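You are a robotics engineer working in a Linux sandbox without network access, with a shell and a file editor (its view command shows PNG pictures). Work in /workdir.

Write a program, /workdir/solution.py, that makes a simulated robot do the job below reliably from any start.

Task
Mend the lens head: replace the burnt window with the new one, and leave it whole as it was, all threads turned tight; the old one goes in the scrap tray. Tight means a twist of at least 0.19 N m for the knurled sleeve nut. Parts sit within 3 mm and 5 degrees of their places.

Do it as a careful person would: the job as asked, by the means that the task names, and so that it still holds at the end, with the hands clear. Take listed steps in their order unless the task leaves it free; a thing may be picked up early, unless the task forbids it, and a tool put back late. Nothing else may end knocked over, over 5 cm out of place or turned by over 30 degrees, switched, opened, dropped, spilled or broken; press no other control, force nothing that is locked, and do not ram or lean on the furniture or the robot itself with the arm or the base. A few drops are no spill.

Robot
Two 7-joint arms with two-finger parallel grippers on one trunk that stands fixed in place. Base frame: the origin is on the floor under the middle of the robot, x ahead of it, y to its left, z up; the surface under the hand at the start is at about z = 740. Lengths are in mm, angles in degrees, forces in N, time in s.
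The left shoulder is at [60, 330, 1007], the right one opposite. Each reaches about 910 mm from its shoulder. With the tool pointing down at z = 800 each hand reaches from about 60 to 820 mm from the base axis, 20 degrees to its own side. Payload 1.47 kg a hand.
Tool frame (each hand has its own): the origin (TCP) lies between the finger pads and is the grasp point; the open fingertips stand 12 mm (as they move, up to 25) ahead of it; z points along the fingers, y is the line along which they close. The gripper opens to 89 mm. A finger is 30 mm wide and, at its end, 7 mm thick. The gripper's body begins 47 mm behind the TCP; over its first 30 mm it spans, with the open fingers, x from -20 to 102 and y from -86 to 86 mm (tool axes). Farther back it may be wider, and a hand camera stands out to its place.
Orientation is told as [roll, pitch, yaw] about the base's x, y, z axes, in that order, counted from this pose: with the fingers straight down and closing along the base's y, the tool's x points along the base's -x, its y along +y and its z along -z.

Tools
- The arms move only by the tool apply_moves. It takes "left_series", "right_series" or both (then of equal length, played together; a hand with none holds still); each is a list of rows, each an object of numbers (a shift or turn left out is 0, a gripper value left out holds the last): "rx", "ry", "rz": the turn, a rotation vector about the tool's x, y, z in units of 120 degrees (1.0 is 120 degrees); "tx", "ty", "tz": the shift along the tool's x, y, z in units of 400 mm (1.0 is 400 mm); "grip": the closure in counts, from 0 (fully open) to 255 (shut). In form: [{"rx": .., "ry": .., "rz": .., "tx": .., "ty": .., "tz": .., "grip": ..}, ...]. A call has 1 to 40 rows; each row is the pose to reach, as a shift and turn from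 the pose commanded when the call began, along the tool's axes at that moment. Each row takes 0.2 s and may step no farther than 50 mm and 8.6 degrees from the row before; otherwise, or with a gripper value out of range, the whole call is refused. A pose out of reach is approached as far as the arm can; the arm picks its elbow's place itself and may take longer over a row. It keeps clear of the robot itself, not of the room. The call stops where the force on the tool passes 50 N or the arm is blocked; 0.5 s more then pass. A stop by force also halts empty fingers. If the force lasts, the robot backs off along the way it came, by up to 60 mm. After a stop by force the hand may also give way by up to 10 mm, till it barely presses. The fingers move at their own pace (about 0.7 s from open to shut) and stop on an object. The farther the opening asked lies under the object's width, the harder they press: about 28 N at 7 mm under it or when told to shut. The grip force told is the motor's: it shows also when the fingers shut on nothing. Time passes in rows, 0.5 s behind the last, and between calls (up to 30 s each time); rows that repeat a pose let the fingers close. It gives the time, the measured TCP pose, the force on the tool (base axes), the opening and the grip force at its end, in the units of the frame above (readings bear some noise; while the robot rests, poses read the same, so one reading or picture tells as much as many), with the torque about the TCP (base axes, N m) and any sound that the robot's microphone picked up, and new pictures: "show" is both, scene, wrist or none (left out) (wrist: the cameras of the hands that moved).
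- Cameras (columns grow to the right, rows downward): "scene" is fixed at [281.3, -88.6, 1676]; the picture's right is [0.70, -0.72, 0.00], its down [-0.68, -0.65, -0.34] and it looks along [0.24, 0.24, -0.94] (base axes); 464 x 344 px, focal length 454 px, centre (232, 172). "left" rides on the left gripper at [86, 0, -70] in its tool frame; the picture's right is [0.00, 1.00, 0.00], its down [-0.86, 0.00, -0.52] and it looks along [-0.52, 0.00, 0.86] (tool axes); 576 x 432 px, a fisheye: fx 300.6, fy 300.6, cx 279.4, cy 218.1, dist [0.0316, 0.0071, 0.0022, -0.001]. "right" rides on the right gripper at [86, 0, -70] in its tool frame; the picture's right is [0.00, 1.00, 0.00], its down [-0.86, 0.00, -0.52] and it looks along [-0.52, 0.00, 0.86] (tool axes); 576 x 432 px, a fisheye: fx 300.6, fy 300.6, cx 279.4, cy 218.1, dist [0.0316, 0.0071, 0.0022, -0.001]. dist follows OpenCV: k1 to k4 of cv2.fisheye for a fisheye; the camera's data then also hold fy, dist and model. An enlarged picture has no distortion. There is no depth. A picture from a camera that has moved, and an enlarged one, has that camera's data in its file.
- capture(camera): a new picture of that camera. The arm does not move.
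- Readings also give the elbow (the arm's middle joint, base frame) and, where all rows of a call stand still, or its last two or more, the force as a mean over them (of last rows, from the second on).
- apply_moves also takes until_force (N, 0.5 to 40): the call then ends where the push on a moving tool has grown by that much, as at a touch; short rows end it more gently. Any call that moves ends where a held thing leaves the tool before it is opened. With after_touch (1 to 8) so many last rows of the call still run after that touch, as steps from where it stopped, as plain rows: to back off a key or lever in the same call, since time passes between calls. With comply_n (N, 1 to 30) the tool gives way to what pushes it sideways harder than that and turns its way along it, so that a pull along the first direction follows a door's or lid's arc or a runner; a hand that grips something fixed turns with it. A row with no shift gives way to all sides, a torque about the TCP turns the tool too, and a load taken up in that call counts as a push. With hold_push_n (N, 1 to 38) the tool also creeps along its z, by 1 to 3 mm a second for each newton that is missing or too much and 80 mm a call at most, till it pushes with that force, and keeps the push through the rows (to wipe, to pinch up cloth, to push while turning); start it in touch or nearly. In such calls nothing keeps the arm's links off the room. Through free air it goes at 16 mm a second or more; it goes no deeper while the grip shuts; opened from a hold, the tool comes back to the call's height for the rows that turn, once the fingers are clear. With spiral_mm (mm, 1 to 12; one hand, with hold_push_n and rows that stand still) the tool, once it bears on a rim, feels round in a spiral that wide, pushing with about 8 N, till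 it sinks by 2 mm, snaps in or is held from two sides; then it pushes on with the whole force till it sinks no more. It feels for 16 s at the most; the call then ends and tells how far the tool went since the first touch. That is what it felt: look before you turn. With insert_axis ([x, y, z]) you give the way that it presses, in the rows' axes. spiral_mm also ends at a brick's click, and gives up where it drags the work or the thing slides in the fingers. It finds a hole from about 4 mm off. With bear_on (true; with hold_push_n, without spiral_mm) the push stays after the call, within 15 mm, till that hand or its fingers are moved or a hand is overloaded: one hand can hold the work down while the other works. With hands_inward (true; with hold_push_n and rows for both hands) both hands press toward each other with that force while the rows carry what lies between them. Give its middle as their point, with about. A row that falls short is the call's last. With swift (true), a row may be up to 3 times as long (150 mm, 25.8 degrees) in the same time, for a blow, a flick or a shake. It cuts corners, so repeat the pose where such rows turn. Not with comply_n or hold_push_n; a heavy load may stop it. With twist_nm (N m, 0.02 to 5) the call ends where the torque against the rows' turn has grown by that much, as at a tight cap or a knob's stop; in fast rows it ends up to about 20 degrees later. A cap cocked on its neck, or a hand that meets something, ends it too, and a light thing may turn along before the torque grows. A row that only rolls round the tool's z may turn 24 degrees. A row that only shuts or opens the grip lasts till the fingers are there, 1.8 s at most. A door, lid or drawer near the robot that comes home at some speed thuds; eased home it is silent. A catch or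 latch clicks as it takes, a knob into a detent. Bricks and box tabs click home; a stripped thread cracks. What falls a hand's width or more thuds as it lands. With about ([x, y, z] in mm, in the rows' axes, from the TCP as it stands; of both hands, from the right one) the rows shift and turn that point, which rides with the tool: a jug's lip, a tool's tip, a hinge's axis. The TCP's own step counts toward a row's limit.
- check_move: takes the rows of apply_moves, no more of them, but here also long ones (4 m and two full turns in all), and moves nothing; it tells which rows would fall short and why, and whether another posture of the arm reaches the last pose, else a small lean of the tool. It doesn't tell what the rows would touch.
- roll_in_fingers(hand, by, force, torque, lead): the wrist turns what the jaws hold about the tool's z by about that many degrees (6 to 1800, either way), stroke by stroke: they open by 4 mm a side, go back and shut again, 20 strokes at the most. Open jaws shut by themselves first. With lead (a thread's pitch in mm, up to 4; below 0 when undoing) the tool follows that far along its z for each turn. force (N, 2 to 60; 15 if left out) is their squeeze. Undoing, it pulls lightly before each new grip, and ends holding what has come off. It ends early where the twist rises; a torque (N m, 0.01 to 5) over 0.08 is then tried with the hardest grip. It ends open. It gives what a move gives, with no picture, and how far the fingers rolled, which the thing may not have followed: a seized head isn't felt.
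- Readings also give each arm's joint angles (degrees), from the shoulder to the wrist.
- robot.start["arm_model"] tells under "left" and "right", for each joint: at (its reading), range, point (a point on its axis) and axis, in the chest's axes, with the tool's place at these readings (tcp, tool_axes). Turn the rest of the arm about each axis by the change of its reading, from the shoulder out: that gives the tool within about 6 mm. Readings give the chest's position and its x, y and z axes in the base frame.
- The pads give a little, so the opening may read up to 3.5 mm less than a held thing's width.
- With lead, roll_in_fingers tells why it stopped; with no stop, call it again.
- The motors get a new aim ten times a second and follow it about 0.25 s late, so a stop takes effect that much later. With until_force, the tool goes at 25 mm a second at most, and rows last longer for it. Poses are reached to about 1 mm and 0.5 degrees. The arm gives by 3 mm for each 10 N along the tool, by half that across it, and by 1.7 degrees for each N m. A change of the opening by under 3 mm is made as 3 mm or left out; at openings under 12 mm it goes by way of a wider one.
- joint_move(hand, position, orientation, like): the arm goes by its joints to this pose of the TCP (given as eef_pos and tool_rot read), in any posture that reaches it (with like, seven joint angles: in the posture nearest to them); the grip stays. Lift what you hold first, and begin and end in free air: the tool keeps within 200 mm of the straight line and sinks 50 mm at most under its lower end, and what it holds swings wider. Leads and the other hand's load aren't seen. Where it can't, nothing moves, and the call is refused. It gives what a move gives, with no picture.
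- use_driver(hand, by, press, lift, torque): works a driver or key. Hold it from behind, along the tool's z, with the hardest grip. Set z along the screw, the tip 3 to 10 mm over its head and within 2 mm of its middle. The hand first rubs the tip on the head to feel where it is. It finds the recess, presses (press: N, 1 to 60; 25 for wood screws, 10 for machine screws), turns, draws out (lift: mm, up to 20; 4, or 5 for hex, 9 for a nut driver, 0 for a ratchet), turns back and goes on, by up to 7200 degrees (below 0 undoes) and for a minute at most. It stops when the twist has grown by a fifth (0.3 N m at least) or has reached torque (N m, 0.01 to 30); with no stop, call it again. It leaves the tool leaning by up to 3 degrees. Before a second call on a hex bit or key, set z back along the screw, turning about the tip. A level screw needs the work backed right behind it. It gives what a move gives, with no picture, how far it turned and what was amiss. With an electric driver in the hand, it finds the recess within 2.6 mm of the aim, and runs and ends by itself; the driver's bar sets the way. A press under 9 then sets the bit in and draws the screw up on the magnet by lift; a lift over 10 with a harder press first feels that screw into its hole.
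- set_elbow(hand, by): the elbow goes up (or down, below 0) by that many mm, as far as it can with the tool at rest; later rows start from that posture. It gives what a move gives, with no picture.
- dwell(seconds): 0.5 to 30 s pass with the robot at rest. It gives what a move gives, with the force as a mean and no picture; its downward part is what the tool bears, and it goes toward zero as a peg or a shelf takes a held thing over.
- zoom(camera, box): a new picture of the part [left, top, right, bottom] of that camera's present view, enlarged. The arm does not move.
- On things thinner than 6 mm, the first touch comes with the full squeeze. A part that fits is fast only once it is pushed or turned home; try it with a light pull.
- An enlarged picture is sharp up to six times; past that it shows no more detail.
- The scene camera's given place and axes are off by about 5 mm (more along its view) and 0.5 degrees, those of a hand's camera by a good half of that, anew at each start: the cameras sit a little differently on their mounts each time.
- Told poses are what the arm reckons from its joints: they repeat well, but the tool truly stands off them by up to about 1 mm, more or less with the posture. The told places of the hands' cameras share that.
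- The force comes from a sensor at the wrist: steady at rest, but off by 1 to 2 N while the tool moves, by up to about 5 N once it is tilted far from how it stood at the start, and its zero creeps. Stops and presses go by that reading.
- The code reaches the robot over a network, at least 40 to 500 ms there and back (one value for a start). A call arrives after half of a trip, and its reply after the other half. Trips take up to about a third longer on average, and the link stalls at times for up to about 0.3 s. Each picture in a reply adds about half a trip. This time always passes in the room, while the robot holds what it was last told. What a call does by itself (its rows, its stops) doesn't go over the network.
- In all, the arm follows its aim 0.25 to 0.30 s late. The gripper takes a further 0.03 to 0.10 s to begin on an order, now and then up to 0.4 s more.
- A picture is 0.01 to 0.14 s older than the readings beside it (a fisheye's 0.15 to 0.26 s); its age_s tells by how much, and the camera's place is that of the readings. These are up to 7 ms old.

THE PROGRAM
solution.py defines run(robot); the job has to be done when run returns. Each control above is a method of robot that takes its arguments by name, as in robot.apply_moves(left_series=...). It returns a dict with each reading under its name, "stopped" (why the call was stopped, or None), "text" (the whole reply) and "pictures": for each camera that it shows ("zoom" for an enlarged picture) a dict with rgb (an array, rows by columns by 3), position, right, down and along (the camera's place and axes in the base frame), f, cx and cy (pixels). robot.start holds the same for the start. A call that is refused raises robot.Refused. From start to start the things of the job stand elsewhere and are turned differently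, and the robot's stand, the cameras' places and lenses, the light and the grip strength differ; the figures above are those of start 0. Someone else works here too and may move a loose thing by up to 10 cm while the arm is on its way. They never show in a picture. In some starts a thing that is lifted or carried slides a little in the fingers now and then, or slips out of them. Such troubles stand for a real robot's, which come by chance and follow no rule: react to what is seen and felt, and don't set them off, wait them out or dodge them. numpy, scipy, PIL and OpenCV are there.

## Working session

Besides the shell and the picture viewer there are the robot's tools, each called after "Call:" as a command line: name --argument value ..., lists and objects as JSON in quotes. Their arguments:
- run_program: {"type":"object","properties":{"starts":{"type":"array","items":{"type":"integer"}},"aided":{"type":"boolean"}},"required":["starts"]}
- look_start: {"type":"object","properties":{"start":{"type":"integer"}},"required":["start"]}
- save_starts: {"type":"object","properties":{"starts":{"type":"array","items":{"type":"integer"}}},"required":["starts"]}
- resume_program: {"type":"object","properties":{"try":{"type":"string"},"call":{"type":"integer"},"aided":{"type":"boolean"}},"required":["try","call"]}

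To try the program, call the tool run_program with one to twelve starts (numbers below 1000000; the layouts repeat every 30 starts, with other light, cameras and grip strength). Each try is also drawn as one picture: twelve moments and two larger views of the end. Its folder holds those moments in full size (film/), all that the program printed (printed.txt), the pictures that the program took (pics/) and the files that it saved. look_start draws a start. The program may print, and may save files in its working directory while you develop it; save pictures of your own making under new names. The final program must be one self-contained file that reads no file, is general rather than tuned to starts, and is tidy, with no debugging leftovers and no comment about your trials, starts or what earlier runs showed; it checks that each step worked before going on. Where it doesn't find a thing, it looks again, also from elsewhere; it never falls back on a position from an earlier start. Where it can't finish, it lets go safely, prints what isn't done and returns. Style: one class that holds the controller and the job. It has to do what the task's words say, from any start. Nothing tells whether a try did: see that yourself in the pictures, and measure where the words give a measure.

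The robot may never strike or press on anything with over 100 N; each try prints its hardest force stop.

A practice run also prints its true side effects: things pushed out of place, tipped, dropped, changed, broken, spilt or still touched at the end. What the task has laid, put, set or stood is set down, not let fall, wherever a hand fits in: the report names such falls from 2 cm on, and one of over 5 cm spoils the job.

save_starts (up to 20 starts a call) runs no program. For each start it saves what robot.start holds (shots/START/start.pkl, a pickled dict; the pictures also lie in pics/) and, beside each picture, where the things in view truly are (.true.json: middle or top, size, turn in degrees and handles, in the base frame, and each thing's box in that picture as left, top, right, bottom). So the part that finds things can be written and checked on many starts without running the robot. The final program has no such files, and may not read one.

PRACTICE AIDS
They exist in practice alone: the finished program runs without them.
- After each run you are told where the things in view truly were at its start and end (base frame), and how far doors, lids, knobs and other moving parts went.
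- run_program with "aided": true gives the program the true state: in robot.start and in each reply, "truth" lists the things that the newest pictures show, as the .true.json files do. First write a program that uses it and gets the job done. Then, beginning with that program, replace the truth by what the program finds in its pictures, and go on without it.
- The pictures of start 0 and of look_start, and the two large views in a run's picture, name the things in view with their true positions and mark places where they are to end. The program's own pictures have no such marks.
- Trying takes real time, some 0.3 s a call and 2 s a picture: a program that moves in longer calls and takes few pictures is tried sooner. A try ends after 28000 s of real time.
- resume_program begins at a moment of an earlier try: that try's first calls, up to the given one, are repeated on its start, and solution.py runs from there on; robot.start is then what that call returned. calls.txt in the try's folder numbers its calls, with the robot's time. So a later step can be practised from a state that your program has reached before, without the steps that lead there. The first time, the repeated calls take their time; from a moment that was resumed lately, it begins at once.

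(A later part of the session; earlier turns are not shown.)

```bash
cd /workdir; sed -n 1,520p dev/mender.py
```

```text
"""Replaces the burnt window of a lens head with the new one and screws the head together again.

Every part is round, so it is found by fitting its outline to the edges in a hand camera's picture.
Lengths are in mm and angles in degrees; poses are in the base frame unless said otherwise.
"""
from types import SimpleNamespace as Record

import cv2
import numpy as np
from scipy.spatial.transform import Rotation

UP = np.array([0.0, 0.0, 1.0])
DOWNWARD = np.diag([-1.0, 1.0, -1.0])
SIDE = {'left': 1, 'right': -1}
SHOULDER = {hand: np.array([60.0, 330.0 * side, 1007.0]) for hand, side in SIDE.items()}
EASY_YAW = {'left': 55, 'right': -30}

# Half cross-sections of the parts, as (radius, height over the part's foot).
WINDOW = [(0, 7), (15.7, 7), (15.7, 0), (20.5, 0), (20.4, 12.8), (15, 13), (15, 17.6), (13.6, 19), (11.9, 19),
          (11.9, 16), (0, 16)]
OUTLINE = {
    'body': [(0, 15.2), (29.9, 15.2), (29.9, 55.5), (28, 57.5), (0, 57.5)],
    'neck': [(0, 0), (20.5, 0), (20.5, 15.5), (15, 15.5), (15, 20.1), (13.6, 21.5), (11.7, 21.5), (0, 21.5)],
    'burnt': WINDOW,
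    'new': WINDOW,
    'ring': [(11.9, 7), (15.7, 7), (15.7, 0), (20.5, 0), (20.5, 12), (15, 12), (15, 16.6), (13.6, 18), (11.9, 18)],
    'nozzle': [(3.8, 7), (15.7, 7), (15.7, 0), (20.5, 0), (20.5, 9.4), (19.5, 10.5), (15, 10.5), (7, 36), (3.8, 36)],
    'nut': [(16, 46), (21.7, 46), (21.7, 0), (26.9, 0), (26.9, 49.4), (25.4, 51), (16, 51)],
}
# From a part's foot up to the foot of the next one on the head; the tight nut reaches down over the others.
RISE = {'body': 57.5, 'neck': 15.5, 'burnt': 13, 'new': 13, 'ring': 12, 'nozzle': -35, 'nut': 51}
# From a part's foot up to the middle of the wall that the fingers take.
WAIST = {'burnt': 6.5, 'new': 6.5, 'ring': 6, 'nozzle': 5, 'nut': 28}
NAME = {'burnt': 'burnt window', 'new': 'new window', 'ring': 'air ring', 'nozzle': 'copper nozzle', 'nut': 'sleeve nut'}
PAIR = ('ring', 'nozzle')
TABLE_HEIGHT, BOARD_THICKNESS = 740, 12
PLATE = (130, 100, 15)
TRAY, TRAY_FLOOR = (110, 100, 28), 4
THREAD_PITCH, THREAD_LENGTH, STROKE, TIGHT = 1.5, 6.0, 300, 0.29

# Colours, as the lowest and highest (hue, saturation, value).
TINT = {
    'teal': ((160, 0.14, 0.15), (200, 0.5, 1)),
    'wood': ((26, 0.25, 0.35), (44, 0.56, 1)),
    'yellow': ((39, 0.6, 0.25), (62, 1, 1)),
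    'blue': ((203, 0.15, 0.08), (242, 1, 1)),
    'purple': ((235, 0.2, 0), (300, 1, 1)),
    'red': ((-20, 0.33, 0.06), (13, 1, 1)),
    'copper': ((13, 0.5, 0.08), (33, 1, 1)),
    'black': ((-60, 0, 0), (300, 0.45, 0.3)),
    'dull': ((-60, 0, 0.1), (300, 0.42, 1)),
    'grey': ((-60, 0, 0.25), (300, 0.17, 1)),
    'soot': ((15, 0, 0.1), (150, 0.45, 0.55)),
    'brown': ((15, 0.12, 0.12), (55, 0.6, 0.8)),
    'clear': ((160, 0.06, 0.2), (228, 0.5, 1)),
}
# The colours of each part's wall and glass, and the colour that gives it away from afar.
WALL = {'body': 'blue', 'neck': 'dull', 'burnt': 'dull', 'new': 'dull', 'ring': 'red', 'nozzle': 'copper', 'nut': 'black'}
GLASS = {'neck': 'purple', 'burnt': 'brown', 'new': 'clear'}
TELLTALE = {'burnt': 'soot', 'new': 'grey', 'ring': 'red', 'nozzle': 'copper', 'nut': 'black'}
FAINT_MATCH, GOOD_MATCH, CLEAR_MATCH = 0.42, 0.58, 0.68


def unit(vector):
    return vector / (np.linalg.norm(vector, axis=-1, keepdims=True) + 1e-12)


def turn(axis, degrees):
    return Rotation.from_rotvec(np.asarray(axis, float) * degrees, degrees=True).as_matrix()


def wrap(degrees):
    return (degrees + 180) % 360 - 180


def heading(vector):
    return np.degrees(np.arctan2(vector[1], vector[0]))


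def angle_between(a, b):
    return np.degrees(np.arccos(np.clip(a @ b, -1, 1)))


def apart(a, b):
    """Distance as seen from above."""
    return np.linalg.norm((a - b)[..., :2], axis=-1)


def frame_of(axis):
    side = unit(np.cross(axis, (1, 0, 0) if abs(axis[0]) < 0.8 else (0, 1, 0)))
    return np.column_stack([side, np.cross(axis, side), axis])


def lattice(reaches, steps):
    ticks = [np.arange(-(reach // step), reach // step + 1) * step for reach, step in zip(reaches, steps)]
    return np.stack(np.meshgrid(*ticks, indexing='ij'), -1).reshape(-1, len(ticks))


def attitude(yaw, pitch=0.0):
    """A tool that points down, turned by yaw, then tipped about its closing line; a pitch over 0 raises the camera."""
    return turn(UP, yaw) @ DOWNWARD @ turn((0, 1, 0), pitch)


def yaw_of(rotation):
    return heading(rotation[:, 1]) - 90


def fingertip(gap):
    """How far the fingertips stand ahead of the TCP."""
    return float(np.interp(gap, (30, 40, 47, 54, 68, 89), (24.7, 24.4, 23.1, 22.1, 19.6, 12.2)))


def counts(gap):
    return int(np.clip((88.8 - gap) / 0.348, 0, 255))


def tinted(rgb, tint):
    hsv = cv2.cvtColor(rgb.reshape(1, -1, 3).astype(np.float32) / 255, cv2.COLOR_RGB2HSV).reshape(rgb.shape)
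    hsv[..., 0] = (hsv[..., 0] + 60) % 360 - 60
    return np.all((hsv >= TINT[tint][0]) & (hsv <= TINT[tint][1]), axis=-1)


def sample(image, pixels):
    flat = pixels.reshape(-1, 2).astype(np.float32)
    places = np.resize(flat, (len(flat) // 1024 + 1, 1024, 2))
    values = cv2.remap(image, places, None, cv2.INTER_LINEAR).reshape(-1, image.shape[2])
    return values[:len(flat)].reshape(*pixels.shape[:-1], image.shape[2])


class Mender:
    """The controller and the job. A step whose check fails raises RuntimeError; the job then takes stock and goes on."""

    def __init__(self, robot):
        self.robot = robot
        self.readings = dict(robot.start)
        self.models, self.lens = {}, {}
        self.mount = {hand: np.zeros(3) for hand in SIDE}
        self.calibrated = set()
        self.hand = None
        self.board_height = TABLE_HEIGHT + BOARD_THICKNESS
        self.head = self.plate = self.tray = None
        self.teal, self.wood = np.zeros((2, *self.cells(0).shape[:2]), np.uint8)
        self.inland = self.cluttered = None
        self.board = self.backdrop = np.zeros((0, 3))
        self.window = 'burnt'
        self.stack = self.chain('nut')
        self.top = self.askew = self.load = None
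        self.loose = {}
        self.scrapped = self.tight = False
        self.troubles = 0

    # ------------------------------------------------------------------ shapes

    @staticmethod
    def body(parts, foot, axis=UP):
        """Parts that sit on one another, with the place of the lowest one's foot and their axis."""
        return Record(parts=tuple(parts), foot=np.array(foot, float), axis=unit(np.array(axis, float)), match=0.0)

    def model(self, parts):
        """The creases, the flanks and the filled cross-section of parts that sit on one another."""
        if parts not in self.models:
            solid = np.zeros((640, 128), np.uint8)
            corners, flanks, base = set(), [], 0.0
            for index, part in enumerate(parts):
                outline = np.array(OUTLINE[part], float) + (0, base)
                cv2.fillPoly(solid, [np.round(outline * 4 + (0, 16)).astype(np.int32)], 1)
                corners |= {(r, z) for r, z in outline if r > 0}
                for a, b in zip(outline, np.roll(outline, -1, 0)):
                    count = int(np.linalg.norm(b - a) / 1.5) if a[0] + b[0] else 0
                    normal = unit(np.array([b[1] - a[1], a[0] - b[0]]))
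                    flanks += [(*(a + (b - a) * (k + 0.5) / count), *normal, index) for k in range(count)]
                base += RISE[part]
            creases = [(r, z, angle) for r, z in sorted(corners)
                       for angle in np.linspace(0, 2 * np.pi, int(r * 3) + 16, endpoint=False)]
            radius, height = np.max(list(corners), axis=0)
            self.models[parts] = Record(solid=cv2.erode(solid, np.ones((3, 3))) > 0, creases=np.array(creases),
                                        flanks=np.array(flanks), radius=radius, height=height,
                                        extent=np.hypot(radius, height / 2))
        return self.models[parts]

    def centre(self, body):
        return body.foot + body.axis * self.model(body.parts).height / 2

    def centred(self, parts, centre, axis):
        return self.body(parts, centre - axis * self.model(parts).height / 2, axis)

    def hull(self, body):
        """Points on a body's creases; its outermost points are among them."""
        r, z, angle = self.model(body.parts).creases.T
        return np.column_stack([r * np.cos(angle), r * np.sin(angle), z]) @ frame_of(body.axis).T + body.foot

    def skin(self, body):
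        """Points spread over a body's surface, with their normals, radii and the index of their part."""
        frame = frame_of(body.axis)
        r, z, outward, upward, index = np.repeat(self.model(body.parts).flanks, 20, axis=0).T
        cos, sin = np.cos(np.arange(len(r)) * 0.32), np.sin(np.arange(len(r)) * 0.32)
        points = np.column_stack([r * cos, r * sin, z]) @ frame.T + body.foot
        return points, np.column_stack([outward * cos, outward * sin, upward]) @ frame.T, r, index

    def chain(self, top):
        """The parts of the head from its body up to this one."""
        order = ('body', 'neck', top if top in ('burnt', 'new') else self.window, 'ring', 'nozzle', 'nut')
        return order[:order.index(top) + 1]

    def seated(self, parts):
        """These parts in their place on the head."""
        return self.body(parts, self.head + UP * sum(RISE[part] for part in self.chain(parts[0])[:-1]))

    @staticmethod
    def finger_boxes(gap, tip):
        inner = gap / 2
        boxes = [((-15, inner, tip - 30), (15, inner + 8, tip)), ((-18, inner, -47), (18, inner + 30, tip - 30))]
        return boxes + [((low[0], -high[1], low[2]), (high[0], -low[1], high[2])) for low, high in boxes]

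    @staticmethod
    def rectangle(centre, size, yaw, step=4.0):
        """Points along the sides of a level rectangle, and the directions of those sides."""
        points, tangents = [], []
        for length, width, way in (size[0], size[1], yaw), (size[1], size[0], yaw + 90):
            along, across = turn(UP, way).T[:2]
            for offset in (-width / 2, width / 2):
                ticks = lattice((length / 2,), (step,))
                points.append(centre + offset * across + ticks * along)
                tangents.append(np.ones_like(ticks) * along)
        return np.vstack(points), np.vstack(tangents)

    # ------------------------------------------------------------------ pictures

    def view(self, picture, hand, distance=np.inf):
        """A picture of things this far off made ready for matching: its camera, its log brightness and the way of its edges."""
        position, rotation = self.pose(hand)
        smooth = max(1.0, 0.25 * picture['f'] / distance)
        shade = cv2.GaussianBlur(np.log(picture['rgb'].astype(np.float32) + 25), (0, 0), smooth)
        gx, gy = cv2.Sobel(shade, cv2.CV_32F, 1, 0) / 8, cv2.Sobel(shade, cv2.CV_32F, 0, 1) / 8
        tensor = np.dstack([(gx * gx - gy * gy).sum(2), (2 * gx * gy).sum(2), (gx * gx + gy * gy).sum(2)])
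        tensor = cv2.GaussianBlur(tensor, (0, 0), 0.8 * smooth)
        noise = 4 * float(np.median(tensor[..., 2])) + 1e-4 / smooth ** 2
        return Record(picture=picture, colour=cv2.blur(picture['rgb'], (3, 3)), shade=shade, noise=noise ** 0.5,
                      grain={0: tensor[..., :2] / (tensor[..., 2:] + noise)},
                      eye=picture['position'] + rotation @ self.mount[hand],
                      axes=np.array([picture[key] for key in ('right', 'down', 'along')]),
                      position=position, rotation=rotation, gap=self.gap(hand))

    def look(self, hand, centre=None, radius=None):
        """The hand camera's whole view, or an enlarged one of the ball round a point."""
        if centre is None or hand not in self.lens:
            self.lens[hand] = self.view(self.call('capture', camera=hand)['pictures'][hand], hand)
        lens = self.lens[hand]
        if centre is None:
            return lens
        position, rotation = self.pose(hand)
        target = lens.position + lens.rotation @ rotation.T @ (centre - position)
        size = np.array(lens.shade.shape[1::-1])
        distance = np.linalg.norm(target - lens.eye)
        half = np.clip(lens.picture['f'] * np.arcsin(min(radius / distance, 1)), 40, 150)
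        middle = np.clip(self.project(lens, target), half + 1, size - half - 1)
        box = [int(edge) for edge in (*(middle - half), *(middle + half))]
        return self.view(self.call('zoom', camera=hand, box=box)['pictures']['zoom'], hand, distance)

    @staticmethod
    def project(view, points):
        picture, local = view.picture, (points - view.eye) @ view.axes.T
        if picture.get('model') == 'fisheye':
            radial = np.linalg.norm(local[..., :2], axis=-1) + 1e-9
            angle = np.minimum(np.arctan2(radial, local[..., 2]), 1.5)
            scale = angle * np.polyval([*picture['dist'][::-1], 1], angle ** 2) / radial
        else:
            scale = 1 / np.maximum(local[..., 2], 1.0)
        focal = (picture['f'], picture.get('fy', picture['f']))
        return local[..., :2] * scale[..., None] * focal + (picture['cx'], picture['cy'])

    def magnification(self, view, point):
        """Pixels for each mm at this point."""
        across = frame_of(unit(point - view.eye)).T[:2]
        return np.linalg.norm(self.project(view, point + across) - self.project(view, point), axis=1).mean()

    @staticmethod
    def along_sight(view, point, height):
        """Where the line of sight through a point passes this height."""
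        return view.eye + (point - view.eye) * (height - view.eye[2]) / (point[..., 2:] - view.eye[2])

    def in_frame(self, view, points):
        pixels = self.project(view, points)
        return np.all((pixels > 3) & (pixels < np.array(view.shade.shape[1::-1]) - 4), axis=1)

    def in_sight(self, view, points, bodies):
        """Which points lie in the picture, hidden neither by the gripper nor by these bodies."""
        seen = self.in_frame(view, points)
        eye, rays = (view.eye - view.position) @ view.rotation, (points - view.eye) @ view.rotation + 1e-9
        for low, high in np.array(self.finger_boxes(view.gap, fingertip(view.gap)) + [((-20, -86, -77), (40, 86, -47))]):
            cuts = np.sort([(low - 0.7 - eye) / rays, (high + 0.7 - eye) / rays], axis=0)
            seen &= (cuts[0].max(1) > np.minimum(cuts[1].min(1), 1)) | (cuts[1].min(1) < 0)
        for body in bodies:
            model, frame = self.model(body.parts), frame_of(body.axis)
            start = (points - body.foot) @ frame
            way = unit((view.eye - body.foot) @ frame - start)
            nearest = ((UP * model.height / 2 - start) * way).sum(1)
            passing = np.linalg.norm(start + way * nearest[:, None] - UP * model.height / 2, axis=1)
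            near = seen & (passing < model.extent)
            lengths = np.maximum(nearest[near] - model.extent, 0.6)[:, None] + np.arange(0, 2 * model.extent, 1.3)
            x, y, z = (start[near, k, None] + way[near, k, None] * lengths for k in range(3))
            column = np.minimum(np.sqrt(x * x + y * y) * 4 + 0.5, 127).astype(int)
            seen[near] = ~model.solid[np.clip(z * 4 + 16.5, 0, 639).astype(int), column].any(1)
        return seen

    def contour(self, view, body, cover=(), thin=1):
        """Points and directions of those creases and silhouettes of a body that a view shows."""
        model, frame = self.model(body.parts), frame_of(body.axis)
        r, z, angle = model.creases[::thin].T
        points = [np.column_stack([r * np.cos(angle), r * np.sin(angle), z])]
        tangents = [np.column_stack([-np.sin(angle), np.cos(angle), 0 * z])]
        eye = (view.eye - body.foot) @ frame
        r, z, outward, upward, _ = model.flanks[model.flanks[:, 2] > 0.1][::thin].T
        cosine = (r - upward * (eye[2] - z) / outward) / (np.hypot(*eye[:2]) + 1e-9)
        for side in (-1, 1):
            angle = np.arctan2(eye[1], eye[0]) + side * np.arccos(np.clip(cosine, -1, 1))
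            cos, sin, grazed = np.cos(angle), np.sin(angle), abs(cosine) < 1
            points.append(np.column_stack([r * cos, r * sin, z])[grazed])
            tangents.append(np.column_stack([-upward * cos, -upward * sin, outward])[grazed])
        points, tangents = np.vstack(points) @ frame.T + body.foot, np.vstack(tangents) @ frame.T
        seen = self.in_sight(view, points, [body, *cover])
        return points[seen], tangents[seen]

    def agreement(self, view, points, tangents, shifts=np.zeros((1, 3)), blur=0.0):
        """How well the picture's edges run along a contour at each of these shifts, from -1 to 1."""
        if len(points) < 20:
            return np.zeros(len(shifts))
        sigma = round(2 * blur * self.magnification(view, points.mean(0))) / 2
        if sigma not in view.grain:
            view.grain[sigma] = cv2.GaussianBlur(view.grain[0], (0, 0), sigma)
        x, y = unit(self.project(view, points + 0.3 * tangents) - self.project(view, points)).T
        grain = sample(view.grain[sigma], self.project(view, points + shifts[:, None]))
        return (grain[..., 0] * (y * y - x * x) - grain[..., 1] * 2 * x * y).mean(1)

    def nearest_edges(self, view, pixels, normals, span):
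        """For each pixel, the way along its normal to the likeliest edge within span, and how clear that edge is."""
        steps = np.arange(-np.ceil(span) - 1, np.ceil(span) + 1.1, 0.5)
        strip = sample(view.shade, pixels[:, None] + steps[:, None] * normals[:, None])
        slope, steps = np.linalg.norm(strip[:, 2:] - strip[:, :-2], axis=2), steps[2:-2]
        before, here, after = slope[:, :-2], slope[:, 1:-1], slope[:, 2:]
        merit = (here >= before) * (here > after) * here / (here + 3 * view.noise) * np.exp(-(steps / span) ** 2)
        best = np.arange(len(pixels)), merit.argmax(1)
        bend = np.maximum(2 * here[best] - before[best] - after[best], 1e-9)
        offsets = steps[best[1]] + np.clip(0.25 * (after[best] - before[best]) / bend, -0.3, 0.3)
        return offsets, (merit[best] > 0) * here[best] ** 2 / (here[best] ** 2 + 4 * view.noise ** 2)

    def fit(self, view, guess, cover, lean):
        """Pulls a body onto the edges of a view; its axis may give by about lean degrees."""
        body, scale = self.body(guess.parts, guess.foot, guess.axis), self.magnification(view, self.centre(guess))
        stiffness = 1 / np.radians(max(lean, 1e-3))
        prior = np.diag([0.05, 0.05, 0.05, stiffness, stiffness])
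        for reach in (2.0, 1.6, 1.2, 0.9, 0.7, 0.5, 0.5):
            points, tangents = self.contour(view, body, cover)
            if len(points) < 40:
                return body
            pixels, centre, across = self.project(view, points), self.centre(body), frame_of(body.axis)[:, :2]
            normals = unit(self.project(view, points + 0.3 * tangents) - pixels)[:, ::-1] * (1, -1)
            offsets, trust = self.nearest_edges(view, pixels, normals, np.clip(reach * scale, 2, 30))
            pull = np.column_stack([((self.project(view, points + 0.1 * way) - pixels) * normals).sum(1) for way in np.eye(3)])
            design = np.hstack([pull, np.cross(points - centre, pull) @ across]) / (0.1 * scale)
            back, change = np.r_[0, 0, 0, np.cross(body.axis, guess.axis) @ across * stiffness], np.zeros(5)
            for _ in range(4):
                weights = 2.5 * np.sqrt(trust) / (1 + ((offsets / scale - design @ change) / (0.3 * reach)) ** 2)
                change = np.linalg.lstsq(np.vstack([design * weights[:, None], prior]),
                                         np.r_[offsets / scale * weights, back], rcond=None)[0]
            body = self.centred(body.parts, centre + change[:3], Rotation.from_rotvec(across @ change[3:]).apply(body.axis))
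        framed = self.in_frame(view, self.hull(body)).mean()
        body.match = float(self.agreement(view, *self.contour(view, body, cover))[0] * min(framed / 0.6, 1))
        return body

    def best_fit(self, view, guesses, reach, depth, lean=0.0, cover=()):
        """The best fit near any of the guesses: within reach across the view, depth along it and lean degrees."""
        step, seeds = max(1.0, reach / 10), []
        for guess in guesses:
            centre = self.centre(guess)
            sight = frame_of(unit(centre - view.eye))
            offsets = lattice((reach, reach, depth), (step, step, 3 * step))
            for tilt in lattice((lean, lean), (9, 9)):
                axis = turn(frame_of(guess.axis)[:, :2] @ tilt, 1) @ guess.axis
                contour = self.contour(view, self.centred(guess.parts, centre, axis), cover, thin=3)
                scores = self.agreement(view, *contour, offsets @ sight.T, 0.35 * step)
                for _ in range(3):
                    best = offsets[scores.argmax()]
                    seeds.append((scores.max(), self.centred(guess.parts, centre + sight @ best, axis)))
                    scores[np.linalg.norm((offsets - best) / (1, 1, 3), axis=1) < 1.5 * step] = -1
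        seeds.sort(key=lambda seed: -seed[0])
        found = max((self.fit(view, seed, cover, lean) for _, seed in seeds[:4 + len(seeds) // 10]), key=lambda b: b.match)
        return max(found, self.fit(view, found, cover, lean), key=lambda b: b.match)

    def right_colours(self, view, body, cover):
        points, normals, radii, index = self.skin(body)
        seen = (unit(view.eye - points) * normals).sum(1) > 0.35
        seen[seen] = self.in_sight(view, points[seen], [body, *cover])
        colours = sample(view.colour, self.project(view, points))
        for k, part in enumerate(body.parts):
            own = seen & (index == k)
            for tint, zone in (WALL[part], own), (GLASS.get(part), own & (radii > 4.5) & (radii < 10.5)):
                if tint and zone.sum() >= 12 and tinted(colours[zone], tint).mean() < 0.35:
                    return False
        return True

    def recognise(self, view, guesses, reach, depth, lean=0.0, cover=(), least=GOOD_MATCH):
        """The best fit if both its edges and its colours bear it out, else None."""
        body = self.best_fit(view, guesses, reach, depth, lean, cover)
        return body if body.match > least and self.right_colours(view, body, cover) else None

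    def watch(self, hand, body, reach=10, lean=0.0, cover=()):
        """A body as an enlarged picture shows it now, or None. A faint match counts if nothing round about fits better."""
        centre, extent = self.centre(body), self.model(body.parts).extent
        near = self.recognise(self.look(hand, centre, extent + reach), [body], reach, max(reach, 10), lean, cover, FAINT_MATCH)
        if near and near.match > CLEAR_MATCH:
            return near
        view = self.look(hand, centre, extent + 30)
        least = max(self.fit(view, near, cover, lean).match + 0.04, FAINT_MATCH) if near else GOOD_MATCH
        return self.recognise(view, [body], 30, 20, 3 * lean, cover, least) or near

    def identify(self, view, part, place, support, cover):
        """A part about this line of sight, whether it stands, lies on its side or is upside down."""
        lying = turn((0, 1, 0), 117.5 if part == 'nozzle' else 90) @ UP
        guesses = []
        for axis in [UP, -UP] + [turn(UP, yaw) @ lying for yaw in range(0, 360, 15)]:
            under = self.hull(self.centred((part,), np.zeros(3), axis))[:, 2].min()
            guesses.append(self.centred((part,), self.along_sight(view, place, support - under), axis))
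        rough = self.best_fit(view, guesses, 18, 16, 8, cover)
        return self.recognise(view, [rough], 5, 6, 18, cover)

    @staticmethod
    def cells(height):
        """A level grid, 3 mm fine, over all that the arms reach."""
        return (lattice((450, 600, 0), (3, 3, 1)) + (480, 0, height)).reshape(301, 401, 3)

    def floor_plan(self, view, height):
        """The picture laid flat on a level plane: the cells, their colours and which of them the picture shows."""
        cells = self.cells(height)
        shown = self.in_sight(view, cells.reshape(-1, 3), []).reshape(cells.shape[:2])
        return cells, sample(view.colour, self.project(view, cells)), shown

    @staticmethod
    def largest_patch(mask):
        mask = cv2.morphologyEx(mask.astype(np.uint8), cv2.MORPH_OPEN, np.ones((3, 3)))
        count, labels, stats, _ = cv2.connectedComponentsWithStats(mask)
        return labels == 1 + stats[1:, cv2.CC_STAT_AREA].argmax() if count > 1 else mask > 0

    @staticmethod
    def depth_in(mask):
        """For each cell, how far it lies inside a region."""
        return 3 * cv2.distanceTransform(mask.astype(np.uint8), cv2.DIST_L2, 5)

    def map_board(self, view):
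        """Adds to the map of the board and of the bare table; what covers the table behind the board counts as a slope."""
        cells, colours, shown = self.floor_plan(view, self.board_height)
        self.teal |= self.largest_patch(tinted(colours, 'teal') & shown)
        self.wood |= cv2.morphologyEx((tinted(colours, 'wood') & shown).astype(np.uint8), cv2.MORPH_OPEN, np.ones((5, 5)))
        if not self.teal.any():
            return False
        corners = cv2.boxPoints(cv2.minAreaRect(cv2.findNonZero(self.teal))).round().astype(np.int32)
        board = cv2.fillConvexPoly(np.zeros_like(self.teal), corners, 1)
        self.inland = self.depth_in(board) - self.depth_in(1 - board)
        self.board = cells[::2, ::2][board[::2, ::2] > 0]
        covered = self.depth_in(1 - (board | self.wood))
        self.cluttered = self.depth_in(covered < 36) < 36
        slope = cells + UP * (2 * covered[..., None] - BOARD_THICKNESS)
        self.backdrop = slope[(covered > 36) & (covered < 135) & (cells[..., 0] > self.board[:, 0].mean())][::5]
        return True

    def map_plate(self, view):
        """Notes how the plate under the head is turned."""
        shifts = lattice((6, 6, 0), (1, 1, 1))
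        self.plate = max(range(0, 180, 2), key=lambda yaw: self.agreement(
            view, *self.rectangle(self.head + UP * PLATE[2], PLATE, yaw), shifts, 1.0).max())

    def map_tray(self, view, cover=()):
        """Notes the middle of the tray's floor and the way of its long side, if the view shows the tray."""
        height = self.board_height + TRAY[2]
        cells, colours, shown = self.floor_plan(view, height)
        patch = self.largest_patch(tinted(colours, 'yellow') & shown)
        if not 600 < patch.sum() < 2400:
            return False
        middle, _, yaw = cv2.minAreaRect(cells[patch][:, :2].astype(np.float32))
        rim, shifts, fits = np.r_[middle, height], lattice((21, 21, 0), (1.5, 1.5, 1)), []
        for way in (yaw + lattice((6,), (3,)) + (0, 90)).ravel():
            points, tangents = self.rectangle(rim, TRAY, way)
            seen = self.in_sight(view, points, cover)
            scores = self.agreement(view, points[seen], tangents[seen], shifts, 1.0)
            fits.append((scores.max(), way, shifts[scores.argmax()]))
        score, way, shift = max(fits, key=lambda fit: fit[0])
        if score > 0.35:
            self.tray = Record(floor=rim + shift - UP * (TRAY[2] - TRAY_FLOOR), yaw=way)
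        return score > 0.35

    def sweep(self, view, parts):
        """The three places on the board at which these parts, standing upright, fit a view best."""
        places = self.cells(self.board_height)[self.inland > 0]
        tiles = np.round(places[:, 0] / 60) * 100 + np.round(places[:, 1] / 60)
        scores = np.zeros(len(places))
        for tile in np.unique(tiles):
            middle = places[tiles == tile].mean(0)
            contour = self.contour(view, self.body(parts, middle), thin=4)
            if len(contour[0]) > 50:
                scores[tiles == tile] = self.agreement(view, *contour, places[tiles == tile] - middle, 1.2)
        return self.peaks(places, scores, 3, 0.1)

    @staticmethod
    def peaks(places, merit, count, least):
        """The places of highest merit that lie well apart."""
        best, merit = [], merit.copy()
        while len(best) < count and merit.max() > least:
            best.append(places[merit.argmax()])
            merit[apart(places, best[-1]) < 35] = 0
        return best

    def likely_places(self, view, part):
        """Places on the board's plane, best first, behind which a small thing of this part's colour shows."""
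        cells, colours, shown = self.floor_plan(view, self.board_height)
        shown[shown] = self.in_sight(view, cells[shown], self.known_bodies())
        shown = cv2.erode(shown.astype(np.uint8), np.ones((3, 3))) > 0

        def spread(values, mm):
            return cv2.GaussianBlur(values.astype(np.float32), (0, 0), mm / 3)
```

```bash
cd /workdir; sed -n 520,900p dev/mender.py
```

```text
        grain = sample(view.grain[0], self.project(view, cells)) * shown[..., None]
        roundness = spread(np.linalg.norm(grain, axis=2), 12) - np.linalg.norm(spread(grain, 12), axis=2)
        merit = spread(tinted(colours, TELLTALE[part]) & shown, 10) * roundness * ~self.cluttered
        from_head = (self.along_sight(view, cells, self.board_height + PLATE[2]) - self.head) @ turn(UP, self.plate)
        on_plate = np.all(abs(from_head[..., :2]) < np.array(PLATE[:2]) / 2 + 8, axis=2)
        merit[on_plate | (self.inland < -10)] *= 0.3
        return self.peaks(cells.reshape(-1, 3), merit.ravel(), 6, 0.003)

    def on_ground(self, body):
        """Whether a body's lowest point is at a height where something can bear it."""
        centre = self.centre(body)
        sunk = BOARD_THICKNESS if apart(self.board, centre).min() > 5 else 0
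        raised = PLATE[2] if apart(self.head, centre) < 100 else TRAY_FLOOR
        return -sunk - 8 < self.hull(body)[:, 2].min() - self.board_height < raised + 8

    def in_tray(self, body):
        if self.tray is None:
            return False
        offset = (self.centre(body) - self.tray.floor) @ turn(UP, self.tray.yaw)
        return bool(np.all(abs(offset[:2]) < np.array(TRAY[:2]) / 2 - 12)) and self.hull(body)[:, 2].min() < self.tray.floor[2] + 8

    # ------------------------------------------------------------------ motion

    def call(self, control, **arguments):
        reply = getattr(self.robot, control)(**arguments)
        self.readings.update(reply)
        return reply

    def pose(self, hand):
        rotation = Rotation.from_euler('xyz', self.readings[hand + '_tool_rot'], degrees=True).as_matrix() @ DOWNWARD
        return np.array(self.readings[hand + '_eef_pos'], float), rotation

    def gap(self, hand):
        return self.readings[hand + '_finger_gap']

    def wound(self, hand):
        """The last joint's angle, counted in the sense of a turn about the tool's z."""
        return -SIDE[hand] * self.readings[hand + '_joint angles'][6]

    def play(self, hand, rows, **stop):
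        """Runs rows; tells whether the stop that was asked for ended them. Any other stop is a trouble."""
        stopped = self.call('apply_moves', **{hand + '_series': rows}, **stop)['stopped']
        if stopped and 'left the tool' in stopped:
            self.load = None
        if stopped and not (stop and ('as much as was asked' in stopped or 'torque grew' in stopped)):
            raise RuntimeError(f'the {hand} hand was stopped: {stopped}')
        return bool(stopped)

    def rows(self, hand, poses):
        position, rotation = self.pose(hand)
        rows, spin = [], np.zeros(3)
        for place, turned in poses:
            vector = Rotation.from_matrix(rotation.T @ turned).as_rotvec(degrees=True)
            spin = min(vector, vector - 360 * unit(vector), key=lambda choice: np.linalg.norm(choice - spin))
            values = (*(place - position) @ rotation / 400, *spin / 120)
            rows.append({key: float(value) for key, value in zip(('tx', 'ty', 'tz', 'rx', 'ry', 'rz'), values)})
        return rows

    def move(self, hand, position, rotation=None, pace=None, **stop):
        """Goes straight to a pose at pace mm a row, more gently with a load."""
        start, held = self.pose(hand)
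        swing = Rotation.from_matrix(held.T @ (held if rotation is None else rotation)).as_rotvec(degrees=True)
        pace = pace or (22 if self.load else 42)
        count = int(np.clip(np.ceil(max(np.linalg.norm(position - start) / pace, np.linalg.norm(swing) / 8)), 1, 39))
        rows = self.rows(hand, [(start + (position - start) * k / count, held @ turn(swing, k / count))
                                for k in range(1, count + 1)])
        return self.play(hand, rows + rows[-1:], **stop)

    def settle(self, hand, position, rotation):
        """Corrects the pose in small moves till it is met closely."""
        for _ in range(3):
            miss = position - self.pose(hand)[0]
            if np.hypot(*miss[:2]) < 0.8 and abs(miss[2]) < 1.2:
                return
            self.move(hand, position, rotation, pace=10)
        if np.linalg.norm(position - self.pose(hand)[0]) > 2.5:
            raise RuntimeError(f'the {hand} hand does not reach its pose')

    def roll(self, hand, degrees, advance=0.0, pace=23.5, **stop):
        """Turns the tool about its z, advancing along it."""
        count = int(np.clip(np.ceil(abs(degrees) / pace), 1, 40))
        rows = [{'rz': float(degrees * k / count / 120), 'tz': float(advance * k / count / 400)} for k in range(1, count + 1)]
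        return self.play(hand, rows, **stop)

    def open_to(self, hand, gap):
        if abs(self.gap(hand) - gap) > 2:
            self.play(hand, [{'grip': counts(gap)}])

    def shut_on(self, hand, width):
        self.play(hand, [{'grip': 255}])
        if not width - 4.5 < self.gap(hand) < width + 3:
            raise RuntimeError(f'the fingers shut to {self.gap(hand)} mm, not on a part of {width:.0f} mm')

    def easy_yaw(self, hand):
        """The yaw in which a hand works by preference; it changes with each trouble, to give a fresh view."""
        return EASY_YAW[hand] + SIDE[hand] * (0, 30, 15, 45)[self.troubles % 4]

    def home(self, hand):
        return attitude(self.easy_yaw(hand))

    def roll_for(self, hand, position, rotation):
        """The turn about the tool's z that leads to a pose within the last joint's range, and that joint's angle there."""
        here, held = self.pose(hand)
        swung = self.wound(hand) + wrap(heading(position - SHOULDER[hand]) - heading(here - SHOULDER[hand]))
        shortest = wrap(yaw_of(held) - yaw_of(rotation))
        if abs(shortest) < 20:
            return shortest, swung + shortest
        return wrap(swung + shortest) - swung, wrap(swung + shortest)

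    def known_bodies(self):
        bodies = list(self.loose.values())
        return bodies if self.head is None else [self.body(self.stack, self.head), *bodies]

    def obstacles(self, but=()):
        """Points on everything known that stands on the table, but for these parts."""
        clouds = [self.board]
        for body in self.known_bodies():
            points, _, _, index = self.skin(body)
            clouds.append(points[np.isin(index, [k for k, part in enumerate(body.parts) if part not in but])][::3])
        if self.plate is not None:
            cells = np.pad(lattice((PLATE[0] / 2, PLATE[1] / 2), (5, 5)), ((0, 0), (0, 1)))
            clouds.append(self.head + UP * PLATE[2] + cells @ turn(UP, self.plate).T)
        if self.tray is not None:
            for inset in (0, 10):
                size = np.subtract(TRAY[:2], inset)
                clouds.append(self.rectangle(self.tray.floor + UP * (TRAY[2] - TRAY_FLOOR), size, self.tray.yaw)[0])
        return np.vstack(clouds)

    def clearance(self, obstacles, position, rotation, gap, tip):
        """The least distance of the gripper and the wrist from the obstacles that rise above the fingertips."""
        lowest = position[2] + tip * rotation[2, 2] - 15 * abs(rotation[2, 0])
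        local = (obstacles[obstacles[:, 2] > lowest - 0.5] - position) @ rotation
        boxes = self.finger_boxes(gap, tip) + [((-20, -86, -77), (102, 86, -47)), ((-45, -86, -150), (115, 86, -77)),
                                               ((-55, -55, -330), (55, 55, -150))]
        return min(np.linalg.norm(np.maximum(np.maximum(low - local, local - high), 0), axis=1).min(initial=99)
                   for low, high in np.array(boxes))

    def route(self, hand, position, rotation):
        """The legs to a pose, each as (position, rotation, roll): up, round, across above everything, and down."""
        here, held = self.pose(hand)
        if apart(position, here) < 12 and Rotation.from_matrix(held.T @ rotation).magnitude() < 0.25:
            return [(position, rotation, 0)]
        hanging = 30.0
        if self.load:
            hanging = max(hanging, *(-(self.hull(self.load) @ turned[2]).min() for turned in (held, rotation)))
        tallest = self.board_height + 170 if self.head is None else self.obstacles()[:, 2].max()
        height = tallest + hanging + 14
        above = np.r_[here[:2], max(here[2], height)]
        legs = [(above, held, 0)] if here[2] < height - 3 else []
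        roll = self.roll_for(hand, position, rotation)[0]
        if abs(roll) > 45:
            if held[2, 2] > -0.99:
                held = attitude(yaw_of(held))
                legs.append((above, held, 0))
            legs.append((above, held @ turn(UP, roll), roll))
        if position[2] < height - 3:
            legs.append((np.r_[position[:2], height], rotation, 0))
        return legs + [(position, rotation, 0)]

    def reaches(self, hand, position, rotation):
        self.use(hand)
        poses = []
        for place, turned, roll in self.route(hand, position, rotation):
            poses += [(place, turned @ turn(UP, -roll * k / 4)) for k in ((3, 2, 1, 0) if roll else (0,))]
        return 'fall short' not in self.robot.check_move(**{hand + '_series': self.rows(hand, poses)})['text']

    def travel(self, hand, position, rotation):
        self.use(hand)
        for place, turned, roll in self.route(hand, position, rotation):
            if roll:
                self.roll(hand, roll)
            else:
                self.move(hand, place, turned)
        if np.linalg.norm(position - self.pose(hand)[0]) > 8:
            raise RuntimeError(f'the {hand} hand does not reach its pose')

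    def retire(self, hand):
        """Takes a hand up and out to its own side."""
        rest = np.array([330, 380 * SIDE[hand], self.board_height + 310])
        self.hand = hand
        self.travel(hand, rest, attitude(50 * SIDE[hand]))
        self.hand = None

    def use(self, hand):
        """Leaves the room over the board to one hand."""
        if self.hand not in (None, hand):
            self.retire(self.hand)
        self.hand = hand

    def hands_for(self, point):
        """The hands that reach a point: the right one first, unless it has to stretch."""
        stretch = {hand: apart(point, SHOULDER[hand]) for hand in SIDE}
        hands = sorted(SIDE, key=lambda hand: (stretch[hand] > 660, hand != 'right'))
        return [hand for hand in hands if stretch[hand] < 730]

    # ------------------------------------------------------------------ finding things

    def find_head(self):
        """Looks over the table, from one place after another, till the head is seen."""
        self.head = self.plate = None
        for x, y in (440, -40), (440, -230), (420, 130), (560, -60), (320, -40):
            self.travel('right', np.array([x, y, self.board_height + 290]), attitude(-15))
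            wide = self.look('right')
            if not self.map_board(wide):
                continue
            for parts in dict.fromkeys([self.stack, *map(self.chain, ('neck', 'new', 'nozzle', 'nut'))]):
                for place in self.sweep(wide, parts):
                    seen = self.watch('right', self.body(parts, place), 15)
                    if seen and abs(seen.foot[2] - self.board_height) < 25:
                        self.head = seen.foot
                        return
        raise RuntimeError('the lens head is not to be seen')

    def calibrate(self, hand):
        """Finds how the hand's camera really sits, from views of the head all round the tool's z."""
        self.travel(hand, self.head + UP * 185, self.home(hand))
        sightings, design = [], []
        for k in range(3):
            if k:
                self.roll(hand, -105 * SIDE[hand])
            seen = self.watch(hand, self.body(self.stack, self.head), 18, lean=0.3)
            if not seen:
                raise RuntimeError('the lens head is not where it was')
            sightings.append(seen.foot)
            design.append(np.hstack([np.eye(2), -self.pose(hand)[1][:2, :2]]))
        sightings, design = np.array(sightings), np.vstack(design)
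        solution = np.linalg.lstsq(design, sightings[:, :2].ravel(), rcond=None)[0]
        if abs(design @ solution - sightings[:, :2].ravel()).max() > 1.2:
            raise RuntimeError('the lens head did not stand still')
        self.mount[hand][:2] += solution[2:]
        self.head = np.r_[solution[:2], sightings[:, 2].mean()]
        if not self.calibrated:
            self.board_height = self.feel_height(hand)
        self.mount[hand][2] += self.head[2] - self.board_height
        self.head[2] = self.board_height
        self.calibrated.add(hand)

    def feel_height(self, hand):
        """The height of the head's foot, from a light touch on the top of the nut."""
        nut_top = self.hull(self.seated(('nut',)))[:, 2].max()
        self.settle(hand, np.r_[self.head[:2], nut_top + 65], self.pose(hand)[1])
        self.open_to(hand, 38)
        tip = fingertip(self.gap(hand))
        self.move(hand, np.r_[self.head[:2], nut_top + tip + 14], pace=8, until_force=4)
        touched = self.move(hand, np.r_[self.head[:2], nut_top + tip - 14], pace=2, until_force=3)
        felt = self.pose(hand)[0][2] - tip
        self.move(hand, np.r_[self.head[:2], nut_top + 65])
        if not touched or abs(felt - nut_top) > 12:
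            raise RuntimeError('the top of the nut was not felt')
        return self.head[2] + felt - nut_top

    def inspect(self, hand):
        """Looks at the head from above: where it stands, and which part is uppermost and how that sits."""
        for again in False, True:
            self.travel(hand, self.head + UP * 195, self.home(hand))
            view = self.look(hand, self.head + UP * 90, 72)
            base = self.recognise(view, [self.body(('body',), self.head)], 14, 8, cover=[self.body(self.chain('nut'), self.head)])
            if base:
                self.head = self.along_sight(view, base.foot, self.board_height)
            if base or again:
                break
            self.find_head()
            self.head[2] = self.board_height
        self.loose.pop(self.askew, None)
        self.askew, self.top = None, self.uppermost(view)
        part, = self.top.parts
        offset = self.top.foot - self.seated((part,)).foot
        play = THREAD_LENGTH if part == 'nut' else 0
        sits = np.hypot(*offset[:2]) < 2.8 and offset[2] < play + 2.2 and angle_between(self.top.axis, UP) < 4
        self.stack = self.chain(part)
        self.loose = {parts: body for parts, body in self.loose.items() if not set(parts) & set(self.stack)}
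        if not sits and part != 'neck':
            self.stack, self.askew = self.stack[:-1], (part,)
            self.loose[self.askew] = self.top

    def uppermost(self, view):
        """The part that lies on top of the head, on its seat or not."""
        order = self.chain('nut')[:0:-1]
        for part in order:
            seat = self.seated((part,))
            top = self.recognise(view, [seat], 10, 12, 9, [self.body(self.chain('nozzle'), self.head)] if part == 'nut' else [])
            if top and self.centre(top)[2] > self.centre(seat)[2] - 3:
                return top
        for part in order[:-1]:
            seat = self.seated((part,)).foot + UP * (45 if part == 'nut' else 0)
            top = self.identify(view, part, seat + UP * 12, seat[2] + 4, [])
            if top:
                return top
        raise RuntimeError('what sits on the head is not to be made out')

    def survey(self, wanted):
        """Looks over the board, from more and more places, till the tray and the wanted parts are found."""
        earlier = {parts[-1]: body for parts, body in self.loose.items() if parts[-1] in wanted}
        self.loose = {parts: body for parts, body in self.loose.items() if not set(parts) & set(wanted)}
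        self.tray = None
        stands = [(-10, 0, 0), (30, -170, -25), (30, 170, 25), (-110, -60, 0), (-20, 0, 180), (-60, -300, -40), (-60, 300, 55)]
        for number, (x, y, yaw) in enumerate(stands):
            position = self.head + (x, y, 270)
            hand = 'left' if y > 100 else 'right'
            if number and not self.reaches(hand, position, attitude(yaw)):
                continue
            self.travel(hand, position, attitude(yaw))
            wide = self.look(hand)
            self.map_board(wide)
            if number == 0:
                self.map_plate(wide)
            if self.tray is None:
                self.map_tray(wide)
            for part in sorted(wanted, key=lambda part: part not in earlier):
                if not self.place_of(part):
                    self.spot(hand, wide, part, earlier.get(part) if number == 0 else None)
            if self.tray and all(self.place_of(part) for part in wanted):
                return

    def spot(self, hand, wide, part, earlier):
        """Searches one view for a part, first where it was last known to be."""
        others, places = self.known_bodies(), self.likely_places(wide, part)
        if earlier:
            places.insert(0, self.centre(earlier))
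        for place in places:
            view = self.look(hand, self.along_sight(wide, place, self.board_height + 20), 62)
            body = self.identify(view, part, place, self.board_height, others)
            if body and self.on_ground(body) and all(np.linalg.norm(self.centre(body) - self.centre(other)) > 8 for other in others):
                if part == 'nozzle':
                    body = self.recognise(view, [self.body(PAIR, body.foot - body.axis * RISE['ring'], body.axis)], 2, 3, 3, others) or body
                self.loose[body.parts] = body
                return

    def place_of(self, part):
        """The loose body that a part belongs to, if it is known."""
        return next((body for parts, body in self.loose.items() if part in parts), None)

    def take_stock(self):
        """Finds out anew where everything is."""
        if self.head is None or not self.calibrated:
            self.find_head()
            self.calibrate('right')
        self.inspect('right')
        absent = [part for part in ('nut', 'nozzle', 'ring', 'new', 'burnt') if part not in self.stack + (self.askew or ())]
        self.survey([part for part in absent if not (part == 'burnt' and self.scrapped)])

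    # ------------------------------------------------------------------ handling

    def held(self, hand, rotation=None):
        """The load in the base frame, or as it would hang about the TCP in another rotation."""
        position, rotation = self.pose(hand) if rotation is None else (np.zeros(3), rotation)
        return self.body(self.load.parts, position + rotation @ self.load.foot, rotation @ self.load.axis)

    def note_load(self, hand, body):
        position, rotation = self.pose(hand)
        self.load = self.body(body.parts, (body.foot - position) @ rotation, body.axis @ rotation)

    def check_load(self, hand):
        """Sees how the load sits in the fingers now."""
        body = self.watch(hand, self.held(hand), 6, lean=9)
        if not body:
            raise RuntimeError(f'the {NAME[self.load.parts[0]]} is not in the fingers as it was')
        self.note_load(hand, body)

    def grip_place(self, body, grasp):
        """Where the TCP goes to take a body, so that the fingers stay off the ground at the pick and at the set-down."""
        middle = self.centre(body) if grasp.endwise else body.foot + body.axis * WAIST[body.parts[0]]
        around, tip = (self.hull(body) - middle) @ grasp.rotation, fingertip(grasp.width)
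        spots = np.insert(lattice((15, 15), (0.5, 0.5)) + (0, tip - 15), 1, 0, axis=1)
        merit = np.minimum(np.minimum(15 - abs(spots[:, 0]), tip - spots[:, 2]), 12)
        merit += 0.01 * (spots[:, 2] - abs(spots[:, 0]))
        for down in -grasp.rotation[2], -attitude(0, grasp.final_pitch)[2]:
            merit[15 * abs(down[0]) + tip * down[2] - spots @ down > (around @ down).max() - 2.8] -= 100
        return middle - grasp.rotation @ spots[merit.argmax()]

    def plan_grasp(self, hand, body):
        """The clearest way within reach to take a body; one that isn't upright is taken slantwise, to be tipped up."""
        model, tilt = self.model(body.parts), angle_between(body.axis, UP)
        if min(tilt, 180 - tilt) < 8:
            yaws = [(self.easy_yaw(hand) + step, False) for step in range(0, 360, 10)]
        else:
            yaws = [(heading(body.axis) + step, step % 180 > 0) for step in (0, 180, 90, 270)[:4 if abs(tilt - 90) < 8 else 2]]
        obstacles, grasps = self.obstacles(body.parts), []
        for yaw, endwise in yaws:
            for pitch, final_pitch, cost in (0, 0, 60 if tilt > 60 else 0), (-25, 65, 0), (65, -25, 15):
```

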